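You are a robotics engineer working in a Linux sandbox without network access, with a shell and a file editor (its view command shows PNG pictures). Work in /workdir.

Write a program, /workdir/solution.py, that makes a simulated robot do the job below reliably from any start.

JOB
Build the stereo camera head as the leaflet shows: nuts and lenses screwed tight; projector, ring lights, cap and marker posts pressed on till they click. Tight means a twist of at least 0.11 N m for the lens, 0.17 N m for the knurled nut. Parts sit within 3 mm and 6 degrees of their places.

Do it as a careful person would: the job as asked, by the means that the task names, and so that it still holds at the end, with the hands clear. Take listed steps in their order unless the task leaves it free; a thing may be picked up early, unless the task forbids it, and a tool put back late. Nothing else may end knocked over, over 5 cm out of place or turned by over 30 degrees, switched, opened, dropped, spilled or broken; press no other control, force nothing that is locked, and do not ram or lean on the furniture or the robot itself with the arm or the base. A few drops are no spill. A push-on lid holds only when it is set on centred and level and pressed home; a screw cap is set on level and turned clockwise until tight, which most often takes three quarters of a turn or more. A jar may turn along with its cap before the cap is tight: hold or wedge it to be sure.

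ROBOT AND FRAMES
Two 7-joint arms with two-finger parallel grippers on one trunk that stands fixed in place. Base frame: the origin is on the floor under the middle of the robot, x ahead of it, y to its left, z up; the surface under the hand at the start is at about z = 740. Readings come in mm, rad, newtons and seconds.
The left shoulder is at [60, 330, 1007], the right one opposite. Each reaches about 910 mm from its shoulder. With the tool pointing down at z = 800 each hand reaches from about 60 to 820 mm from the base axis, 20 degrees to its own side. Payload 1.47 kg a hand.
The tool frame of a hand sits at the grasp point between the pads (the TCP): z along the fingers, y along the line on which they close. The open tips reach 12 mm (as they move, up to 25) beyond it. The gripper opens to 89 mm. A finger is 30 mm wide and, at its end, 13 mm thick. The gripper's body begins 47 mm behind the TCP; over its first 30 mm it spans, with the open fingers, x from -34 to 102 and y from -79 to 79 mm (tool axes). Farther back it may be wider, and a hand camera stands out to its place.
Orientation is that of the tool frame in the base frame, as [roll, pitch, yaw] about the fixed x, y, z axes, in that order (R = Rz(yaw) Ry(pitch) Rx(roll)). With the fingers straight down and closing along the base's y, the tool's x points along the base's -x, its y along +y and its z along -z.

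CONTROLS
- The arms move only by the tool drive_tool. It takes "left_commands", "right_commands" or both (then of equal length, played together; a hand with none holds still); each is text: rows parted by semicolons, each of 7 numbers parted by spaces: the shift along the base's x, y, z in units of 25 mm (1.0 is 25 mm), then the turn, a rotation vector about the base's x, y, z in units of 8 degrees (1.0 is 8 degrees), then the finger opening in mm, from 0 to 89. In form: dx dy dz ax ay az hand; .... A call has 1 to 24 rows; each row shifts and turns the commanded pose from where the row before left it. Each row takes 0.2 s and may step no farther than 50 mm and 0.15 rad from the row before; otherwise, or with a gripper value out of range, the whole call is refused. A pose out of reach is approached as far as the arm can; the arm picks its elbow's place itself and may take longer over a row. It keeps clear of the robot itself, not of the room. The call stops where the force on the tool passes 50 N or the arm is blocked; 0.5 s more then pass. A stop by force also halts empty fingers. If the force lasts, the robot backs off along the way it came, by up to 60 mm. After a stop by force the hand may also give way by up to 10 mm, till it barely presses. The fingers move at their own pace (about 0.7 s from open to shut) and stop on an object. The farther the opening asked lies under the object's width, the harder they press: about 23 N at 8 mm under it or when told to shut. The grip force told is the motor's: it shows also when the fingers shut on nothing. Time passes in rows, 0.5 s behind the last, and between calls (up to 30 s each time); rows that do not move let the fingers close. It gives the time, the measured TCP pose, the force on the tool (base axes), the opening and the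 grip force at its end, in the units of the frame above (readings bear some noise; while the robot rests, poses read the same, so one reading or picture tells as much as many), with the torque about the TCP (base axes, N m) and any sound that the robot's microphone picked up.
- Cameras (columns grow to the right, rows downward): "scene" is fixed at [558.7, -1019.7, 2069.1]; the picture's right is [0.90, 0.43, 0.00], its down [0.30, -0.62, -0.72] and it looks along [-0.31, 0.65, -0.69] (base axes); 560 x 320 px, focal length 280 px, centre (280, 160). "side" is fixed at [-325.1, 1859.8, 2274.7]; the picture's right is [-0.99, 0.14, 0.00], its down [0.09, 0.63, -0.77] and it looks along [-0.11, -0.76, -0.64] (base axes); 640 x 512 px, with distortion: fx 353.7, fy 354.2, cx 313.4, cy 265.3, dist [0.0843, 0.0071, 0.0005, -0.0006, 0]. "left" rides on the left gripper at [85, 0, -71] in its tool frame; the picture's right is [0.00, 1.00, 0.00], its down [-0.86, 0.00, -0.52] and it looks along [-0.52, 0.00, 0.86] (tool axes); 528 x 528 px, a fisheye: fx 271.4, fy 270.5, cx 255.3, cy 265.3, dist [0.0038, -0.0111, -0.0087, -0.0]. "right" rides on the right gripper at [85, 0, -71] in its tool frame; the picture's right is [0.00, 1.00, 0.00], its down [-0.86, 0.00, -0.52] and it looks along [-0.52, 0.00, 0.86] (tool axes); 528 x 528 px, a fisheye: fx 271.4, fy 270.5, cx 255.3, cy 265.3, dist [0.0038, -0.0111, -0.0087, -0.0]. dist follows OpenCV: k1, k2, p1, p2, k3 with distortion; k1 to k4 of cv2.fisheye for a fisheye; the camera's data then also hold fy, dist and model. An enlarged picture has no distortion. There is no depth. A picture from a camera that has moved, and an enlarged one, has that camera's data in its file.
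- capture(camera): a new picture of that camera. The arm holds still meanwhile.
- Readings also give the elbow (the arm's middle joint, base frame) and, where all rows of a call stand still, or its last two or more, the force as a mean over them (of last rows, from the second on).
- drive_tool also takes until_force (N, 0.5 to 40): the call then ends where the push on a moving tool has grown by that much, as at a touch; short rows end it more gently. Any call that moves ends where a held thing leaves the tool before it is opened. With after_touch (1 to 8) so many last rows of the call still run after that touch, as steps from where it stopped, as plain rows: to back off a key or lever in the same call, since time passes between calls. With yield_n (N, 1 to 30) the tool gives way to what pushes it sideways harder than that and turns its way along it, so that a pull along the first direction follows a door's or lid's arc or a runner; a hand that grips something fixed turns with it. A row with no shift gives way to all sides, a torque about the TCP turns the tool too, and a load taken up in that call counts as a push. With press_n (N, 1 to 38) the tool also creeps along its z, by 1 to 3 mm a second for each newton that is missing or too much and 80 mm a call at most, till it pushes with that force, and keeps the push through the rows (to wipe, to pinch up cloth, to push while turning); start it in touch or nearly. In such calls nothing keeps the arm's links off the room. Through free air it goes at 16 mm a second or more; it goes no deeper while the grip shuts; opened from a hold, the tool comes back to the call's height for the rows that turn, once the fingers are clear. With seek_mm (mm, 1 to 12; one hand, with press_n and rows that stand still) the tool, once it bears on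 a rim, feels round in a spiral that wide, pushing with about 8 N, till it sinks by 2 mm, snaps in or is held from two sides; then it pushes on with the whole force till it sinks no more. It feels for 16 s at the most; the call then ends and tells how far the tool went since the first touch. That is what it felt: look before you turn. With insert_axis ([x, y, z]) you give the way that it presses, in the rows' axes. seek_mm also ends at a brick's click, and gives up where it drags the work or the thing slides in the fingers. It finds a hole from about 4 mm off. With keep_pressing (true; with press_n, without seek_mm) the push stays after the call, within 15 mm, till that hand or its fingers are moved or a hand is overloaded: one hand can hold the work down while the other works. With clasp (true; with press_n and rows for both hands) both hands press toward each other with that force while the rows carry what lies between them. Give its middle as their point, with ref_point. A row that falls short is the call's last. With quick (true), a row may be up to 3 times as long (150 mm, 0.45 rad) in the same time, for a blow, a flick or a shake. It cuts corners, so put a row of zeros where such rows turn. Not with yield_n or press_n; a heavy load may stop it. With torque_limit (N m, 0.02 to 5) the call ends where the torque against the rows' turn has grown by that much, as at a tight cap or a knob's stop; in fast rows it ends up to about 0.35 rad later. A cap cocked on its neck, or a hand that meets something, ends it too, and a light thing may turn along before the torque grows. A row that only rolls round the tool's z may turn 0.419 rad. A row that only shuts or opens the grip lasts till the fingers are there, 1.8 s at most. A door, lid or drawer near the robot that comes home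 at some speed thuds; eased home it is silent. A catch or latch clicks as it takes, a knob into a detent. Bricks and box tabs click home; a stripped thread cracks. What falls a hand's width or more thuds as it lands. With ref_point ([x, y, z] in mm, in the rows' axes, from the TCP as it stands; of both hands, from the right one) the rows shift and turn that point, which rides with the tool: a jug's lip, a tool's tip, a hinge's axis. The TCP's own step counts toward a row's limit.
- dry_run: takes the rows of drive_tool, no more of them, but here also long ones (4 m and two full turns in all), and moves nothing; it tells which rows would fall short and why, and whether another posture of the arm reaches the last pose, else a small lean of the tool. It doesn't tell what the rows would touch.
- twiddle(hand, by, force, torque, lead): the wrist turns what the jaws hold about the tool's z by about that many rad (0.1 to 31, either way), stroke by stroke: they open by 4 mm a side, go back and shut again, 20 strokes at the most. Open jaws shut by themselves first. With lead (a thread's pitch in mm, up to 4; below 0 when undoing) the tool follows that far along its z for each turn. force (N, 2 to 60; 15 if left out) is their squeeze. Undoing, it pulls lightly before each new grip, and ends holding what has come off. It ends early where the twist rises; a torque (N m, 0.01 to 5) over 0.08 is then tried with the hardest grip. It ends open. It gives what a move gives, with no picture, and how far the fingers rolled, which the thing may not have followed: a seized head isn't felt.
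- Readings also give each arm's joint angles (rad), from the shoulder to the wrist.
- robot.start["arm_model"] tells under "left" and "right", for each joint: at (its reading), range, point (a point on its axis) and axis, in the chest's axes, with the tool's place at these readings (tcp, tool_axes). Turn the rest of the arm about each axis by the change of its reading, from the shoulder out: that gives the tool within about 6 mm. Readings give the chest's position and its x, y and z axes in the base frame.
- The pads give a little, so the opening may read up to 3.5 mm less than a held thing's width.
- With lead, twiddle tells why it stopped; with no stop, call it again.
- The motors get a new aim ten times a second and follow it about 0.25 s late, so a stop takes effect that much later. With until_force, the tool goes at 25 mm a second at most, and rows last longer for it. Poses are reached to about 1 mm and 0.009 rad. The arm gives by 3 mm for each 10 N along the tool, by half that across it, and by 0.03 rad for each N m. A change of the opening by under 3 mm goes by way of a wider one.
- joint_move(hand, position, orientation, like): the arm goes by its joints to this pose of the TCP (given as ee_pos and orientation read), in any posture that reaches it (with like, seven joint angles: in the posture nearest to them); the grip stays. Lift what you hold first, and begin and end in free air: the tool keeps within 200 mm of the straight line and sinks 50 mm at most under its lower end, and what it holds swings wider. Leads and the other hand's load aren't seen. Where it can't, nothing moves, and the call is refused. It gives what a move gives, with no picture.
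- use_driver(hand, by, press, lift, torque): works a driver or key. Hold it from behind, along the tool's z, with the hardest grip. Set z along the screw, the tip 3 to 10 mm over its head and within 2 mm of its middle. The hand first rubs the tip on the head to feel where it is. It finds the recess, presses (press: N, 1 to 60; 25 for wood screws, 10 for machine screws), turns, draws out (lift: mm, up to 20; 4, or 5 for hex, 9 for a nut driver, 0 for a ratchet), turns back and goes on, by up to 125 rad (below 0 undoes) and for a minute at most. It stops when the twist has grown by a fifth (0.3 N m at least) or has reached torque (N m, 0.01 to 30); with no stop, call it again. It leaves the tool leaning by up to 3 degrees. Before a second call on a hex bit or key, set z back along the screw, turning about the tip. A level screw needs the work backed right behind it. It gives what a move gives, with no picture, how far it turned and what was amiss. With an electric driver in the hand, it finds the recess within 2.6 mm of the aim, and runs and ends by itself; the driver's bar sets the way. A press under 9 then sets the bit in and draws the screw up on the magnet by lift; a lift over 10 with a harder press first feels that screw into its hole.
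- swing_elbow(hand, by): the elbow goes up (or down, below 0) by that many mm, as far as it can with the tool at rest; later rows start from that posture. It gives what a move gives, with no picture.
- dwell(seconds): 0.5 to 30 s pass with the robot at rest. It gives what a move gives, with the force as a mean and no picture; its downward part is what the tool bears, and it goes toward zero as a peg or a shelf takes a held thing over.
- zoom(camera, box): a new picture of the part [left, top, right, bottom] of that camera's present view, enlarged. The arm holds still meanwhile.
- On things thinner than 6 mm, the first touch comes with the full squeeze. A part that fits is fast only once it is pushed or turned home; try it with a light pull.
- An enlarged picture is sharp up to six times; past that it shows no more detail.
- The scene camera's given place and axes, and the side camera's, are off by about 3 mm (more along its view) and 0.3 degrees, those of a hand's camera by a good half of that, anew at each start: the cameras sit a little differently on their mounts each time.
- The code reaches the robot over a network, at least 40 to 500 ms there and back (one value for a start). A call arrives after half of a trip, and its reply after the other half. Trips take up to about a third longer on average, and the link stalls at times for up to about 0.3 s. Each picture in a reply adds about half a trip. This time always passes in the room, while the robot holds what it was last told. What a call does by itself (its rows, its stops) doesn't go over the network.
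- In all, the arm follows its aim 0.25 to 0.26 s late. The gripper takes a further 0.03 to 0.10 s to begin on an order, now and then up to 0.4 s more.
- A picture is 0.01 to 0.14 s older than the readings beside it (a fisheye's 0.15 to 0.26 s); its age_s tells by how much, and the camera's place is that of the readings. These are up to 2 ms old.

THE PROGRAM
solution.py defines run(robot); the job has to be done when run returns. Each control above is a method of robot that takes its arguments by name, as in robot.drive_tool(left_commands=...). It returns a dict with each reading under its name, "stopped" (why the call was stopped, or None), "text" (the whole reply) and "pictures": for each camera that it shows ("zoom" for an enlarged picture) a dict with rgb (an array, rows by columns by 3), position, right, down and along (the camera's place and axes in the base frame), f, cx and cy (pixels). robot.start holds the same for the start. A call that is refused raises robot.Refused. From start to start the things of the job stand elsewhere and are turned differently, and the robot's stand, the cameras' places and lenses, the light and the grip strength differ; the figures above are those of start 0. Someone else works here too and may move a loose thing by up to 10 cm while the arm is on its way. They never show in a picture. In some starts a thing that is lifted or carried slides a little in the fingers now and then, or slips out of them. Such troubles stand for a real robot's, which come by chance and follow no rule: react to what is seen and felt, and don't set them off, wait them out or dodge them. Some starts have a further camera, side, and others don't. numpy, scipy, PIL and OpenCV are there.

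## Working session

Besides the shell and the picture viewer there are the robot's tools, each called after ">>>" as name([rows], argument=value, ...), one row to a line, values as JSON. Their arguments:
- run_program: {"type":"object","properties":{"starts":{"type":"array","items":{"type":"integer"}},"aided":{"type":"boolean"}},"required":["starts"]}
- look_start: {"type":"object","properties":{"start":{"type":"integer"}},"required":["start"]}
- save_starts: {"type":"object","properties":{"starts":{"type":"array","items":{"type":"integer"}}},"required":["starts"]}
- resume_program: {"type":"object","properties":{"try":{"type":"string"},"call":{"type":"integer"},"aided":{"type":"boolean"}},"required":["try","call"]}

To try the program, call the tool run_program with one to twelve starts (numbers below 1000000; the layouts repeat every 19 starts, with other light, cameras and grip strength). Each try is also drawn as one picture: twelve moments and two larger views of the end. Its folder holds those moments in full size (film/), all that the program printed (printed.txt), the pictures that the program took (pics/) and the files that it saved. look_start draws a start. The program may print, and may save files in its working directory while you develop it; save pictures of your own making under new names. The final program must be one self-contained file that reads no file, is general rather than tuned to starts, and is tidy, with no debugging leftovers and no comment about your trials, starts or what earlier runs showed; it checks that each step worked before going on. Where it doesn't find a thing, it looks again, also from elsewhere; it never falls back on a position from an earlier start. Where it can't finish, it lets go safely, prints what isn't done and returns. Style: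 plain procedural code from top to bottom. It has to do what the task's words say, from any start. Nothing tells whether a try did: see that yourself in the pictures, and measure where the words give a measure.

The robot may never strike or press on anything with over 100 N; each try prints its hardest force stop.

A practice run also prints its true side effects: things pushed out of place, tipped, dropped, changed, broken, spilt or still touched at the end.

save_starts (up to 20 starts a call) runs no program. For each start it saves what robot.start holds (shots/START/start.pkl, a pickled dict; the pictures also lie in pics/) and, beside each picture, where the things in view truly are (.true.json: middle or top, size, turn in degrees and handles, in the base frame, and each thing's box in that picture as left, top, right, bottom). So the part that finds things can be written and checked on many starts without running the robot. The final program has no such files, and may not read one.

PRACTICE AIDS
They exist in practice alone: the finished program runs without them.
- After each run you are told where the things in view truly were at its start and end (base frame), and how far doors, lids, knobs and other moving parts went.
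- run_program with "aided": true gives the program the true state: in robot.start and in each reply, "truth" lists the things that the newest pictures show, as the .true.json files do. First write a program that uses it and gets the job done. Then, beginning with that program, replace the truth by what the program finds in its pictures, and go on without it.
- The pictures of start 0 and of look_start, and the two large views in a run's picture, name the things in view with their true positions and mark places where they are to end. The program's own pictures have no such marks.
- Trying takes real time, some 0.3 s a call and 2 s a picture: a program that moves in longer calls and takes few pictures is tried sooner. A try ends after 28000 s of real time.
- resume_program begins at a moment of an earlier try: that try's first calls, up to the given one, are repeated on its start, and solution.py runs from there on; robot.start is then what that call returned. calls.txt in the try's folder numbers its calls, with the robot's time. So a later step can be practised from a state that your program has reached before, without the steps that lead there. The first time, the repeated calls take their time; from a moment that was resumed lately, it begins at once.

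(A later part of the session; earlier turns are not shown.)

```bash
cd /workdir; sed -n 1,430p src/b_head.py
```

```text
# ------------------------------------------------------------------ free room

def assembly():
    """The body with all that has been built onto it."""
    return shape(BODY, *(moved(KINDS[name].shape, *spot, KINDS[name].seat) for name, spot in state.built))


def plate_is_on():
    return any(name == "face plate" for name, _ in state.built)


def seat_of(name, spot):
    return state.body @ pose((*spot, KINDS[name].seat))


def middle_of(spec, place):
    return apply(place, (0, 0, spec.size[2] / 2))


def solid_corners(form):
    """For each solid of a shape, points that span it."""
    cos, sin = round_trip(16)
    for box in form["boxes"]:
        yield list(product(*box.reshape(2, 3).T))
    rods = [*form["rods"], *((x, y, radius, z - radius, z + radius) for x, y, z, radius in form["balls"])]
    for x, y, radius, z0, z1 in rods:
        yield np.vstack([np.c_[x + radius * cos, y + radius * sin, z + 0 * cos] for z in (z0, z1)])


def map_cells(points):
    cells = np.rint((np.asarray(points)[..., :2] - MAP_CORNER) / MAP_CELL).astype(np.int32)
    return np.clip(cells, 0, np.array(MAP_SIZE) - 1)


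def height_map(but=None, margin=0.0):
    """The height of all known things but one, each widened by the margin."""
    pieces = [(KINDS[thing.name].shape, thing.pose) for thing in state.things if thing is not but]
    pieces += [(assembly(), state.body), *state.fixtures]
    solids = [apply(place, corners) for form, place in pieces for corners in solid_corners(form)]
    heights = np.full(MAP_SIZE, state.table, np.float32)
    for corners in sorted(solids, key=lambda points: points[:, 2].max()):
        cv2.fillConvexPoly(heights, cv2.convexHull(map_cells(corners)[:, ::-1].astype(np.int32)),
                           corners[:, 2].max() + 1.5)
    width = 2 * round(margin / MAP_CELL) + 1
    return cv2.dilate(heights, cv2.getStructuringElement(cv2.MORPH_ELLIPSE, (width, width)))


def height_at(heights, points):
    cells = map_cells(points)
    return heights[cells[..., 0], cells[..., 1]]


def room_under(points, place, heights):
    """How far these points of a frame could sink from this place before they met something."""
    world = apply(place, points)
    return (world[:, 2] - height_at(heights, world)).min()


def box_points(box, spacing):
    lines = [np.linspace(low, high, int((high - low) / spacing) + 2) for low, high in zip(box[:3], box[3:])]
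    return np.array(list(product(*lines)))


@lru_cache(maxsize=None)
def hand_points(*gaps):
    """Points that fill the hand, with its fingers at each of these openings."""
    fingers = [box_points(box, 7) for gap in gaps for box in hand_boxes(gap)[:4]]
    return np.vstack(fingers + [box_points(box, 11) for box in hand_boxes(gaps[0])[4:]])


def part_points(name):
    x, y, height = KINDS[name].size
    return box_points((-x, -y, 0, x, y, height), 9)


def shoulder_of(hand):
    return np.add(state.reading["chest position"], (60, 330 * SIDE[hand], 0))


def spare_reach(hand, tool):
    """How much farther the arm could stretch with its tool in this pose."""
    x, y, z = apply(np.linalg.inv(tool), shoulder_of(hand))
    return 645 - np.hypot(z + 247, np.hypot(x, y) - 76)


def yaw_of(tool):
    return np.degrees(np.arctan2(-tool[0, 1], tool[1, 1]))


def bearing(hand, tool):
    x, y, _ = apply(tool, (0, 0, -247)) - shoulder_of(hand)
    return np.degrees(np.arctan2(y, x))


def wrist_turn(hand, tool):
    """The turn of the wrist joint for this pose; its range runs from 10 to 370."""
    return (SIDE[hand] * (yaw_of(tool) - bearing(hand, tool)) - 10) % 360 + 10


# ------------------------------------------------------------------ moving and looking

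def call(control, **arguments):
    reply = getattr(state.robot, control)(**arguments)
    state.reading.update(reply)
    state.clicked |= "snap" in str(reply.get("heard"))
    return reply


def tool_pose(hand):
    attitude = Rotation.from_euler("xyz", state.reading[hand + "_orientation"]).as_matrix()
    return pose(state.reading[hand + "_ee_pos"], attitude)


def gap_of(hand):
    return state.reading[hand + "_finger_gap"]


def joints_of(hand):
    return state.reading[hand + "_joint angles"]


def row(shift, spin, opening):
    return " ".join(f"{value:.4f}" for value in (*np.divide(shift, 25), *np.degrees(spin) / 8, min(opening, 89)))


def play(hand, rows, goal, **options):
    """Plays rows that lead to the goal, and notes where the hand is aimed afterwards: each landing
    is a little off by chance, so the aim is taken from several. Gives why it stopped, if it did."""
    arm = state.hands[hand]
    for first in range(0, len(rows), 24):
        reply = call("drive_tool", **{hand + "_commands": ";".join(rows[first:first + 24])}, **options)
        if reply["stopped"]:
            break
    arm.landings = 1 if reply["stopped"] or "press_n" in options else arm.landings + 1
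    trust = 0.0 if "out of reach" in reply["text"] and arm.landings > 1 else max(1 / arm.landings, 0.25)
    arm.aim = twisted(goal, trust * twist_to(goal, tool_pose(hand)))
    if arm.load and (gap_of(hand) < arm.opening + 2 or "left the tool" in str(reply["stopped"])):
        name, arm.load = arm.load.thing.name, None
        call("dwell", seconds=2)
        raise Trouble(f"the {name} slipped out of the fingers")
    return reply["stopped"]


def drive(hand, *path, opening=None, stride=45.0, pause=0, **options):
    """Drives a hand through poses in straight lines. Gives why it stopped, if it did."""
    arm = state.hands[hand]
    arm.opening = arm.opening if opening is None else opening
    rows, last = [], arm.aim
    for goal in path:
        shift, spin = goal[:3, 3] - last[:3, 3], turn_between(last, goal)
        count = int(max(np.linalg.norm(shift) / stride, np.linalg.norm(spin) / 0.14)) + 1
        rows += [row(shift / count, spin / count, arm.opening)] * count
        last = goal
    rows += [row((0, 0, 0), (0, 0, 0), arm.opening)] * pause
    return play(hand, rows, last, **options)


def set_fingers(hand, opening):
    drive(hand, opening=opening, pause=1)


def route(hand, goal):
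    """Poses along the straight way, turning in the direction that the wrist allows."""
    start = state.hands[hand].aim
    wound = wrist_turn(hand, start)
    wound += 360 * round((np.degrees(joints_of(hand)[6]) + 182 - wound) / 360)
    swing = SIDE[hand] * (wrist_turn(hand, goal) - wound) + bearing(hand, goal) - bearing(hand, start)
    lean = turn_between(start, pose(goal[:3, 3], turn("z", -swing) @ goal[:3, :3]))
    shift = goal[:3, 3] - start[:3, 3]
    count = int(max(np.linalg.norm(shift) / 35, (np.radians(abs(swing)) + np.linalg.norm(lean)) / 0.135)) + 1
    return [pose(start[:3, 3] + share * shift,
                 turn("z", share * swing) @ Rotation.from_rotvec(share * lean).as_matrix() @ start[:3, :3])
            for share in np.linspace(0, 1, count + 1)]


def cross(hand, goal, opening=None):
    """Goes up, and across till it is over a pose, with the hand and its load clear of all things."""
    arm = state.hands[hand]
    path = route(hand, goal)
    if state.body is not None:
        points = hand_points(round(gap_of(hand)), round(opening or arm.opening))
        if arm.load:
            points = np.vstack([points, apply(arm.load.hold, part_points(arm.load.thing.name))])
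        heights = height_map(arm.load and arm.load.thing, 16)
        if apart(arm.aim, goal) > 30:
            heights = np.maximum(heights, state.table + 45)
        level = max(place[2, 3] + 10 - room_under(points, place, heights) for place in path)
        path = [raised(place, max(level - place[2, 3], 0)) for place in path]
    if path[0][2, 3] > arm.aim[2, 3] + 2 and drive(hand, path[0], stride=20):
        raise Trouble("the hand was stopped on its way up")
    if drive(hand, *path[1:], opening=opening, pause=1):
        raise Trouble("the hand was stopped on its way")


def park(hand):
    """Takes a hand out of the way. A lifted elbow keeps the shoulder off the end of its range."""
    arm, side = state.hands[hand], SIDE[hand]
    if not arm.parked:
        cross(hand, pose((380, 350 * side, state.table + 260), fingers_down(70 * side)))
        if abs(joints_of(hand)[0]) > 0.8:
            call("swing_elbow", hand=hand, by=200)
            arm.aim, arm.landings = tool_pose(hand), 1
        arm.parked = True


def travel(hand, goal, opening=None, must_arrive=True):
    """Goes up, across and down to a pose."""
    arm = state.hands[hand]
    arm.parked, state.worker = False, hand
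    cross(hand, goal, opening)
    if abs(joints_of(hand)[0]) > 2.6:
        park(hand)
        arm.parked = False
        cross(hand, goal, opening)
    if apart(tool_pose(hand), goal) > 8:
        if must_arrive:
            raise Trouble("the arm does not reach that far")
    elif arm.aim[2, 3] > goal[2, 3] + 2 and drive(hand, goal, stride=20, pause=1):
        raise Trouble("the hand was stopped on its way down")


def make_way_for(hand):
    park("left" if hand == "right" else "right")


def nearer_hand(point):
    return "left" if point[1] > 0 else "right"


def zoom(hand, box):
    picture = call("zoom", camera=hand, box=[int(value) for value in np.clip(box, 0, 527)])["pictures"]["zoom"]
    return make_view(hand, picture, [(shape(boxes=hand_boxes(gap_of(hand))[:6]), tool_pose(hand))])


def look(hand, centre, radius):
    """An enlarged picture, from the hand's fisheye camera, of what lies round a point."""
    arm = state.hands[hand]
    x, y, z = local = apply(np.linalg.inv(tool_pose(hand) @ arm.mount), centre)
    angle = np.arctan2(np.hypot(x, y), z)
    bent = angle * (1 + np.dot(arm.lens["dist"][:4], angle ** np.array([2, 4, 6, 8])))
    pixel = np.array([x, y]) / (np.hypot(x, y) + 1e-9) * bent * arm.lens["f"] + (arm.lens["cx"], arm.lens["cy"])
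    half = np.clip(arm.lens["f"] * np.arctan(radius / np.linalg.norm(local)), 25, 190)
    pixel = np.clip(pixel, half, 527 - half)
    return zoom(hand, [*(pixel - half), *(pixel + half)])


def look_from(hand, centre, radius, wrist, distance, slant):
    """Looks at a point from this distance, with this turn of the wrist, on a ray that slants
    toward the fingers."""
    attitude = fingers_down(SIDE[hand] * wrist + bearing(hand, pose(centre)))
    ray = np.array([-np.sin(np.radians(slant)), 0, np.cos(np.radians(slant))])
    goal = pose(centre - attitude @ (state.hands[hand].mount[:3, 3] + distance * ray), attitude)
    inward = (shoulder_of(hand) - goal[:3, 3]) * (1, 1, 0)
    while spare_reach(hand, goal) < 30 and np.linalg.norm(inward) > 300:
        goal = shifted(goal, 0.02 * inward)
        inward *= 0.98
    goal = raised(goal, max(15 - room_under(hand_points(89), goal, height_map(margin=16)), 0))
    make_way_for(hand)
    travel(hand, goal, 89, must_arrive=False)
    return look(hand, centre, radius)


# ------------------------------------------------------------------ finding the things

def survey(offset):
    """Pictures of the whole table from high above."""
    views = []
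    for x in (315, 575):
        for hand, side in SIDE.items():
            above = pose((x + offset, (205 + offset) * side, state.table + 380), fingers_down(15 * side))
            travel(hand, above, 89, must_arrive=False)
        views += [zoom(hand, (left, 110, left + 203, 300)) for hand in SIDE for left in (75, 232)]
    return Record(views=views, area=WORK_AREA, maps={})


def rests(name, fallen):
    """The poses in which a part stands at first, or in which it may lie after a fall."""
    x, y, height = KINDS[name].size
    if not fallen:
        return [pose((0, 0, 8 if name == "marker post" else 0))]
    result = [np.eye(4), pose((0, 0, 46 if plate_is_on() else 22))]
    if name != "face plate" and height > x:
        result.append(pose((-height / 2, 0, x), turn("y", 90)))
        if x != y:
            result.append(pose((0, height / 2, y), turn("x", 90)))
    return result


def sightings(spec, search, poses, count):
    """Where the pictures of a search show a thing of this kind, the likeliest first."""
    result = []
    for rest in poses:
        for guess, rough in candidates(spec, search, rest, count + 4):
            views = [view for view in search.views if in_picture(view, project(view, middle_of(spec, guess)))]
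            if views:
                place = fit(spec.shape, guess, views, resting_leeway(guess), 3.5)
                score = rough * likeness(spec.shape, place, views) * colour_match(spec.shape, place, views)
                result.append((score, place))
    return [place for score, place in sorted(result, key=lambda pair: -pair[0]) if score > 0.13]


def resting_leeway(place):
    """A standing thing can only be elsewhere or turned; a lying one may also be a little off level."""
    return leeway_of(5, 5, 0, 0, 0, 5) if tilt(place) < 1 else leeway_of(5, 5, 1, 2, 2, 5)


def known(name):
    return [thing for thing in state.things if thing.name == name]


def lacking(name):
    """How many parts of this kind are neither built in nor known to lie somewhere."""
    return sum(step[0] == name for step in STEPS[len(state.built):]) - len(known(name))


def note_parts(search, names, fallen=False):
    """Adds the lacking parts that a search shows to the known ones."""
    for name in filter(lacking, names):
        spec = KINDS[name]
        for place in sightings(spec, search, rests(name, fallen), lacking(name)):
            on_rack = name == "marker post" and not fallen
            foot = apply(place, part_points(name))[:, 2].min()
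            if lacking(name) and height_at(height_map(), middle_of(spec, place)) < foot + (13 if on_rack else 4):
                state.things.append(Record(name=name, pose=place, fast=False))
                if on_rack:
                    state.fixtures.append((RACK, pose(place[:3, 3], state.body[:3, :3])))


def find_body(search):
    """Takes the body's pose from a search, if it shows there."""
    form = assembly()
    for place in sightings(kind(form, (29, 135, 54), 360), search, [np.eye(4)], 0)[:1]:
        if state.body is not None and place[:3, 0] @ state.body[:3, 0] < 0:
            place = fit(form, place @ pose((0, 0, 0), turn("z", 180)), search.views, resting_leeway(place), 3.5)
        state.body = place


def calibrate():
    """Looks at the body from all sides with both hands to learn how their cameras sit."""
    views = [look_from(hand, state.body[:3, 3] + (0, 20 * side, 22), 150, wrist, 220, 10)
             for hand, side in SIDE.items() for wrist in (70, 185, 300)]
    state.body = level(fit_cameras(views, state.body))


def level(place):
    """The pose laid flat on the table."""
    return pose((*place[:2, 3], state.table), turn("z", heading(place)))


def take_stock(name, spot, last_seen):
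    """Finds the body and the loose parts anew, and looks again from elsewhere for what is lacking."""
    for offset in (0, 50, -40):
        search, first_time = survey(offset), state.body is None
        find_body(search)
        if state.body is None:
            continue
        if first_time:
            note_parts(search, KINDS)
            calibrate()
            state.fixtures, search.maps = [], {}
        if first_time or not offset:
            state.things = []
        note_parts(search, KINDS)
        if lacking(name) and last_seen is not None:
            if look_on_seat(name, spot):
                return
            look_round(name, last_seen)
        note_parts(search, [name], fallen=True)
        if known(name) and (offset or not any(map(lacking, KINDS))):
            return
    raise Trouble(f"the {'body' if state.body is None else name} is nowhere to be seen")


def look_on_seat(name, spot):
    """Looks whether a part that has been lost sight of is on its place already."""
    spec, seat = KINDS[name], seat_of(name, spot)
    view = look_from(nearer_hand(seat[:3, 3]), middle_of(spec, seat), max(90, spec.size[1]), 120, 170, 25)
    thing = Record(name=name, pose=seat, fast=False)
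    try:
        inspect(view, thing, spot)
    except Trouble:
        return False
    if colour_match(spec.shape, thing.pose, [view]) > 0.5:
        state.things.append(thing)
    return bool(on_seat(name, spot))


def on_seat(name, spot):
    """The known parts of this kind that sit on this place, well or badly."""
    return [thing for thing in known(name) if apart(thing.pose, seat_of(name, spot)) < 12]


def look_round(name, point):
    """Searches closely, from three sides, round the point where a part was last."""
    centre = np.array([point[0], point[1], state.table])
    views = [look_from(nearer_hand(point), centre, 170, wrist, 280, 10) for wrist in (70, 170, 270)]
    search = Record(views=views, area=np.repeat(centre[:2], 2) + (-150, 150, -150, 150), maps={})
    for fallen in (False, True):
        note_parts(search, [name], fallen)


def measure_body(view, form):
    """The body slides easily, so it is measured again whenever it is about to be worked on."""
    place, score = best_fit(form, nudged(state.body, 8), view, leeway_of(10, 10, 0.1, 0, 0, 3), 6.0, enough=0.58)
    if score < 0.5:
        raise Trouble("the body is not where it was")
    state.body = level(place)


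def measure_thing(hand, thing):
    spec = KINDS[thing.name]
    view = look(hand, middle_of(spec, thing.pose), 14 + max(spec.size[1], 0.55 * spec.size[2], 25))
    view = screened(view, (assembly(), state.body))
    place, score = best_fit(spec.shape, nudged(thing.pose, 4), view, resting_leeway(thing.pose), 4.0, enough=0.65)
    if score < 0.55:
        raise Trouble(f"the {thing.name} is not where it was")
    thing.pose = place


def inspect(view, thing, spot):
    """Measures how a part that has been let go sits on the body. Gives its height over its seat
    if it is centred and upright there, else None."""
    spec = KINDS[thing.name]
    if thing.name == "face plate":
        measure_body(view, shape(assembly(), moved(PLATE, 0, 0, spec.seat)))
    else:
        measure_body(screened(view, (spec.shape, thing.pose)), assembly())
    seat, view = seat_of(thing.name, spot), screened(view, (assembly(), state.body))
```

```bash
cd /workdir; sed -n 431,900p src/b_head.py
```

```text
    expected = thing.pose[2, 3] - seat[2, 3]
    heights = sorted(np.arange(0, spec.rim - spec.seat + 3, 2.5), key=lambda height: abs(height - expected))
    starts = [pose(seat[:3, 3] + UP * height, thing.pose[:3, :3]) for height in heights]
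    thing.pose, score = best_fit(spec.shape, starts, view, leeway_of(4, 4, 4, 3, 3, 3), 3.0)
    if score < 0.5:
        raise Trouble(f"the {thing.name} is not where it was put")
    if apart(thing.pose, seat) > 2.7 or tilt(thing.pose) > 5:
        return None
    centred = pose((*seat[:2, 3], thing.pose[2, 3]), turn("z", heading(thing.pose)))
    thing.pose = fit(spec.shape, centred, [view], leeway_of(0.15, 0.15, 3, 0, 0, 2), 2.0)
    return thing.pose[2, 3] - seat[2, 3]


# ------------------------------------------------------------------ choosing a grip

@lru_cache(maxsize=None)
def grips(name):
    """Ways to grip a part: the tool's pose in the part's frame, the width held, and a cost."""
    spec, result = KINDS[name], []
    height, depth = spec.hold
    offsets = (0, -20, 20, -40, 40) if spec.size[1] > 100 else (0, -7, 7)
    leans = (0, -7, 7, -14, 14, -22, 22, -30, 30, -38, 38, -46, 46, -54, 54, -62, 62)
    for yaw, lean, offset, share in product(range(0, 360, 90 if spec.symmetry else 15), leans, offsets, (1, 0.65, 0.3)):
        width = 2 * spec.size[0 if yaw % 180 else 1]
        if width < 75:
            attitude = fingers_down(yaw, lean)
            tool = pose(UP * height + attitude @ (offset, 0, share * depth - tip_reach(width)), attitude)
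            result.append(Record(pose=tool, width=width, lean=lean, offset=offset,
                                 family=(yaw % (spec.symmetry or 15), lean, offset, share),
                                 cost=abs(lean) + 14 * abs(offset) / offsets[-1] + 20 * (1 - share)))
    return result


def strain(hand, tool):
    """How awkward a pose is for an arm; infinite if it can't be counted on."""
    spare, wrist, across = spare_reach(hand, raised(tool, 30)), wrist_turn(hand, tool), -SIDE[hand] * tool[1, 3]
    if spare < 14 or not 45 < wrist < 335 or across > 190 or abs(tool[2, 1]) > 0.1 or tool[2, 2] > -0.45:
        return np.inf
    return 0.6 * max(50 - spare, 0) + 0.03 * abs(wrist - 130) + 0.04 * max(across + 60, 0)


def crowding(tool, width, maps):
    """How tight the room is for the hand in this pose, and how far it may open there."""
    for heights, (_, leeway, cost) in zip(maps, MARGINS):
        opening = round(width + 2 * leeway)
        if room_under(hand_points(opening, round(width)), tool, heights) > 0.6:
            return cost, opening
    return np.inf, None


def plan_move(things, targets, straight=False):
    """Chooses one of the things, rather the first, and a hand and a grip with which it can be brought
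    to one of the targets. Doubt, after troubles, lets other choices than the easiest have their turn."""
    options, best, landings, chance = [], None, {}, np.random.default_rng(int(state.doubt))
    for number, thing in enumerate(things):
        maps = [height_map(thing, margin) for margin, _, _ in MARGINS]
        for hand, grip in product(SIDE, grips(thing.name)):
            if not (straight and (grip.lean or grip.offset)):
                cost = grip.cost + strain(hand, thing.pose @ grip.pose) + 30 * number + state.doubt * chance.random()
                options.append((cost, number, hand, grip, maps))
    for cost, number, hand, grip, maps in sorted(options, key=lambda option: option[0]):
        if cost >= (best.cost if best else np.inf):
            break
        thing = things[number]
        tightness, opening = crowding(thing.pose @ grip.pose, grip.width, maps)
        if opening is None:
            continue
        key = number, hand, grip.family
        if key not in landings:
            landings[key] = landing(hand, thing.name, grip, targets, maps)
        if landings[key] and cost + tightness + landings[key].cost < (best.cost if best else np.inf):
            end = landings[key]
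            best = Record(cost=cost + tightness + end.cost, thing=thing, hand=hand, grip=grip, opening=opening,
                          target=end.tool @ np.linalg.inv(grip.pose), release=end.opening)
    return best


def landing(hand, name, grip, targets, maps):
    """The best tool pose in which a part held in this grip can be set on one of the targets."""
    best = None
    for target, yaw in product(targets, range(0, 360, KINDS[name].symmetry or 15)):
        tool = target @ pose((0, 0, 0), turn("z", yaw)) @ grip.pose
        cost = strain(hand, tool)
        if cost < (best.cost if best else np.inf):
            tightness, opening = crowding(tool, grip.width, maps)
            if cost + tightness < (best.cost if best else np.inf):
                best = Record(cost=cost + tightness, tool=tool, opening=opening)
    return best


def free_spots(thing):
    """Upright poses on the table near the body where there is room for a part and a hand."""
    heights = height_map(thing, KINDS[thing.name].size[0] + 32)
    spots = [pose(apply(state.body, (x, y, 0))) for x in range(-140, 141, 20) for y in range(-260, 261, 20)]
    spots = [spot for spot in spots if height_at(heights, spot[:3, 3]) < state.table + 1]
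    return sorted(spots, key=lambda spot: abs(spot[1, 3]) + 0.5 * spot[0, 3])[:40:5]


# ------------------------------------------------------------------ handling parts

def take(plan):
    """Goes to a part, watching that it stays in place, and grips it."""
    hand, thing, grip = plan.hand, plan.thing, plan.grip
    planned = thing.pose
    top = apply(thing.pose, part_points(thing.name))[:, 2].max()
    over = top + 5 - apply(thing.pose @ grip.pose, hand_points(plan.opening))[:, 2].min()
    make_way_for(hand)
    travel(hand, raised(thing.pose @ grip.pose, over + 25), plan.opening)
    for height in (over, 3):
        measure_thing(hand, thing)
        if apart(planned, thing.pose) > 8:
            raise Trouble(f"the {thing.name} has moved")
        if drive(hand, raised(thing.pose @ grip.pose, height), stride=4, until_force=5):
            raise Trouble(f"the fingers met something on their way to the {thing.name}")
    drive(hand, thing.pose @ grip.pose, stride=2, until_force=5)
    set_fingers(hand, grip.width - 10)
    if not -4.5 < gap_of(hand) - grip.width < 2.5:
        raise Trouble(f"the fingers did not get the {thing.name}")
    miss = apply(np.linalg.inv(tool_pose(hand)), (thing.pose @ grip.pose)[:3, 3])
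    state.hands[hand].load = Record(thing=thing, hold=pose(miss * (1, 0, 1)) @ np.linalg.inv(grip.pose))


def tool_for(hand, place):
    """The tool pose that brings the held part to this place."""
    return place @ np.linalg.inv(state.hands[hand].load.hold)


def held_pose(hand):
    return tool_pose(hand) @ state.hands[hand].load.hold


def measure_load(hand, view):
    """Measures how the part sits in the fingers, where it may have slid down and tilted."""
    load = state.hands[hand].load
    spec = KINDS[load.thing.name]
    starts = [raised(held_pose(hand), -sunk) for sunk in (0, 2.5, 5, 7.5, 10)]
    for leeway in (leeway_of(0.15, 1.5, 4, 3, 4, 3), leeway_of(4, 1.5, 4, 5, 8, 3)):
        place, score = best_fit(spec.shape, starts, view, leeway, 3.0, enough=0.75,
                                axes=turn("z", yaw_of(tool_pose(hand))), pivot=UP * spec.hold[0])
        if score > 0.55:
            load.hold = np.linalg.inv(tool_pose(hand)) @ place
            return
    raise Trouble(f"the {load.thing.name} hangs askew in the fingers")


def let_go(hand, opening):
    arm = state.hands[hand]
    if arm.load:
        arm.load.thing.pose, arm.load = held_pose(hand), None
    set_fingers(hand, opening)
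    drive(hand, raised(arm.aim, 30), stride=10)


def set_down(hand, place, opening):
    """Stands the held part on the table."""
    travel(hand, raised(tool_for(hand, place), 20))
    drive(hand, raised(tool_for(hand, place), -4), stride=2, until_force=3)
    let_go(hand, opening)


def pull_plate_closer(thing):
    """Rakes the plate toward the robot with leaning fingertips if it lies too far out."""
    hand = nearer_hand(thing.pose[:3, 3])
    outward = thing.pose[:3, 0] * np.sign(thing.pose[0, 0])
    upright = pose(thing.pose[:3, 3] + UP * 50, fingers_down(0))
    heights, pull = height_map(thing, 8), 0
    while spare_reach(hand, shifted(upright, -pull * outward)) < 45 and pull < 120:
        ahead = shifted(thing.pose, -(pull + 22) * outward)
        if room_under(part_points(thing.name), ahead, heights) < -2:
            break
        pull += 4
    if pull < 15:
        return
    attitude = fingers_down(np.degrees(np.arctan2(-outward[1], -outward[0])), 35)

    def rake(beyond):
        edge = thing.pose[:3, 3] * (1, 1, 0) + (29 + beyond) * outward + UP * (state.table + 2)
        return pose(edge - attitude @ (-15, 0, tip_reach(70)), attitude)

    make_way_for(hand)
    travel(hand, raised(rake(16), 50), 70)
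    for height in (18, 0):
        measure_thing(hand, thing)
        drive(hand, raised(rake(16), height), stride=3, until_force=4)
    start = tool_pose(hand)
    drive(hand, rake(4 - pull), stride=5, until_force=12)
    thing.pose = shifted(thing.pose, -outward * max(apart(start, tool_pose(hand)) - 12, 0))
    drive(hand, shifted(state.hands[hand].aim, 5 * outward + 45 * UP), stride=10)
    measure_thing(hand, thing)


# ------------------------------------------------------------------ building

def aim_at_seat(hand, name, spot, turned):
    """Holds the part over its place and measures both in the same pictures. Gives the pose
    in which the part will be home."""
    spec = KINDS[name]
    wide_part = spec.size[1] > 100
    hover = (-65 * wide_part, 0, spec.rim - spec.seat + 20)
    travel(hand, shifted(tool_for(hand, seat_of(name, spot) @ turned), hover))
    rim = apply(seat_of(name, spot), (0, 0, spec.rim - spec.seat))
    view = wide = look(hand, rim, 140 if wide_part else 115)
    if not wide_part:
        view = look(hand, rim + UP * (6 + spec.size[2] / 2), 22 + max(spec.size[0], spec.size[2] / 2))
    measure_load(hand, view)
    in_hand = (spec.shape, held_pose(hand))
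    measure_body(screened(wide, in_hand), assembly())
    seat = seat_of(name, spot)
    if spec.base:
        form, height = spec.base
        expected = state.body @ pose((*spot, height))
        view = screened(view, in_hand, (PLATE, seat_of("face plate", (0, 0))))
        place, score = best_fit(form, [expected], view, leeway_of(0.6, 0.6, 0, 0, 0, 0), 1.5)
        if score > 0.4:
            seat = shifted(seat, (place - expected)[:3, 3] * (1, 1, 0))
    return seat @ turned


def height_over(hand, home):
    return held_pose(hand)[2, 3] - home[2, 3]


def touch_down(hand, home):
    """Brings the held part just over the mouth of its place, and lowers it a little way or till
    it meets something. Gives its height over home then."""
    arm = state.hands[hand]
    spec = KINDS[arm.load.thing.name]
    drop = spec.rim - spec.seat
    over = raised(tool_for(hand, home), drop + 3.5)
    path = [raised(arm.aim, max(over[2, 3] - arm.aim[2, 3], 0)), over]
    for _ in range(3):
        if drive(hand, *path, stride=5, until_force=6) or apart(held_pose(hand), home) < 0.8:
            break
        path = [over]
    if apart(held_pose(hand), home) > 4:
        raise Trouble("the hand does not get over the place")
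    drive(hand, raised(over, -10.5), stride=1.5, until_force=3)
    return height_over(hand, home)


def enter(hand, home):
    """Sets the held part into the mouth of its place, feeling for it if it lands on the rim. A part
    with a thread sinks in so little that the rim's height is felt first, to tell the two apart."""
    spec = KINDS[state.hands[hand].load.thing.name]
    drop = spec.rim - spec.seat
    inside = drop - 4
    if spec.pitch:
        beside = shifted(home, 4.5 * tool_pose(hand)[:3, 1])
        inside = np.clip(touch_down(hand, beside) - 0.8, drop - 2, drop)
    if any(touch_down(hand, home) < inside for _ in range(3 if spec.pitch else 1)):
        return True
    drive(hand, pause=2, press_n=6, seek_mm=3, insert_axis=[0, 0, -1])
    return height_over(hand, home) < inside


def push_home(hand, home):
    """Pushes the held part straight down, harder step by step, till it is home and has clicked, if it
    is one that clicks. One that bears the hardest push there has clicked unheard. Tells whether it is home."""
    arm = state.hands[hand]
    spec = KINDS[arm.load.thing.name]
    for force in (6, 10, 14, 20, 27):
        if height_over(hand, home) < 1.5 and (state.clicked or not spec.clicks):
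            return True
        if height_over(hand, home) > 9:
            drive(hand, raised(arm.aim, 6 - height_over(hand, home)), stride=3, until_force=force)
        drive(hand, raised(arm.aim, -max(height_over(hand, home), 0) - force / 3), stride=1.5, until_force=force)
    return state.clicked or abs(height_over(hand, home)) < 2


def roll(hand, clockwise, sink, opening):
    """Rows that turn the tool about the upright, in rad, and the pose in which they end."""
    aim = state.hands[hand].aim
    count = int(abs(clockwise) / 0.41) + 1
    rows = [row(np.divide(sink, count), -UP * clockwise / count, opening)] * count
    return rows, pose(aim[:3, 3] + sink, turn("z", -np.degrees(clockwise)) @ aim[:3, :3])


def screw_tight(hand, home, opening):
    """Runs the gripped part down its thread in long strokes and tightens it. Tells whether
    the twist that was asked for came up."""
    arm = state.hands[hand]
    spec = KINDS[arm.load.thing.name]
    axis, lowest = arm.aim[:3, 3].copy(), tool_for(hand, home)[2, 3]
    load, arm.load = arm.load, None
    for _ in range(10):
        wound = SIDE[hand] * joints_of(hand)[6]
        axis[2] = max(axis[2] - spec.pitch * (wound + 2.9) / (2 * np.pi), lowest)
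        rows, goal = roll(hand, wound + 2.9, axis - arm.aim[:3, 3], 0)
        if play(hand, rows, goal, torque_limit=0.55 * spec.torque):
            break
        wound = SIDE[hand] * joints_of(hand)[6]
        rows, goal = roll(hand, wound - 2.9, axis - arm.aim[:3, 3], opening)
        still = (0, 0, 0), (0, 0, 0)
        play(hand, [row(*still, opening), *rows, row(*still, 0)], goal)
        if abs(gap_of(hand) - 2 * spec.size[0]) > 4.5:
            raise Trouble(f"the {load.thing.name} left its thread")
    for _ in range(3):
        reply = call("twiddle", hand=hand, by=4, lead=spec.pitch, torque=spec.torque)
        arm.aim, arm.opening, arm.landings = tool_pose(hand), gap_of(hand), 1
        if reply["stopped"]:
            break
    load.thing.pose = pose((*arm.aim[:2, 3], home[2, 3]))
    return "rose to the torque" in str(reply["stopped"])


def fetch(name, spot):
    """Grips a loose part so that it can be set on its place, moving it to a better spot first if needed."""
    seat = seat_of(name, spot)
    for _ in range(3):
        things = on_seat(name, spot) or sorted(known(name), key=lambda thing: -spot[1] * thing.pose[1, 3])
        if name == "face plate":
            pull_plate_closer(things[0])
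        plan = plan_move(things, [seat])
        if plan:
            take(plan)
            return plan
        spots = free_spots(things[0])
        plan = spots and plan_move(things, spots)
        if not plan:
            break
        take(plan)
        set_down(plan.hand, plan.target, plan.release)
    raise Trouble(f"there is no way to grip the {name}")


def put_on(name, spot):
    """Brings a part to its place and starts it there; one without a thread is pushed home at once."""
    plan = fetch(name, spot)
    hand, turned = plan.hand, np.linalg.inv(seat_of(name, spot)) @ plan.target
    state.clicked = False
    for _ in range(4):
        home = aim_at_seat(hand, name, spot, turned)
        if enter(hand, home):
            plan.thing.fast = not KINDS[name].pitch and push_home(hand, home)
            state.body = shifted(state.body, (held_pose(hand) - home)[:3, 3] * (1, 1, 0))
            let_go(hand, plan.release)
            return plan.thing
    raise Trouble(f"the {name} does not go into its place")


def fasten(thing, spot):
    """Grips a part that has been started on its place, and screws or pushes it home."""
    spec, home = KINDS[thing.name], seat_of(thing.name, spot)
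    plan = plan_move([thing], [home], straight=bool(spec.pitch))
    if not plan:
        raise Trouble(f"there is no way to grip the {thing.name}")
    take(plan)
    if spec.pitch:
        thing.fast = screw_tight(plan.hand, home, plan.grip.width + 9)
    else:
        thing.fast = push_home(plan.hand, home)
    let_go(plan.hand, plan.opening)


def back_off():
    """Puts back whatever the hands hold and lifts them clear."""
    for hand, arm in state.hands.items():
        if arm.load:
            opening = gap_of(hand) + 12
            try:
                set_down(hand, arm.load.thing.pose, opening)
            except Trouble:
                arm.load = None
                drive(hand, raised(arm.aim, -100), stride=3, until_force=3)
                let_go(hand, opening)
        elif arm.opening < gap_of(hand) - 3:
            let_go(hand, gap_of(hand) + 12)


def install(name, spot):
    """One step of the leaflet, tried again after each trouble. Tells whether it is done."""
    spec, last_seen = KINDS[name], None
    for attempt in range(8):
        state.doubt = 12.0 * max(attempt - 1, 0)
        try:
            if attempt or not known(name):
                take_stock(name, spot, last_seen)
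            thing = (on_seat(name, spot) or [put_on(name, spot)])[0]
            for _ in range(4):
                view = look(state.worker, middle_of(spec, seat_of(name, spot)), max(90, spec.size[1]))
                height = inspect(view, thing, spot)
                if height is None or height > spec.rim - spec.seat + 1:
                    thing = put_on(name, spot)
                elif not thing.fast or height > 2:
                    fasten(thing, spot)
                else:
                    state.things = [other for other in state.things if other is not thing]
                    state.built.append((name, spot))
                    return True
            raise Trouble(f"the {name} does not get home")
        except Trouble as trouble:
            print(f"Trying again: {trouble}.")
            last_seen = tool_pose(state.worker)[:3, 3]
            back_off()
    return False


def begin(robot):
    state.robot, state.reading = robot, dict(robot.start)
    state.body, state.built, state.things, state.fixtures = None, [], [], []
    for hand in SIDE:
        lens = robot.start["pictures"].get(hand) or robot.capture(camera=hand)["pictures"][hand]
        state.hands[hand] = Record(aim=tool_pose(hand), landings=1, opening=89, load=None, parked=False, lens=lens,
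                                   mount=np.linalg.inv(tool_pose(hand)) @ camera_pose(lens), camera_error=np.eye(4))


def run(robot):
    begin(robot)
    for name, spot in STEPS:
        if not install(name, spot):
            print("Not done:", ", ".join(step[0] for step in STEPS[len(state.built):]))
            break
    else:
        print("The stereo camera head is built.")
    for hand in SIDE:
        park(hand)
```

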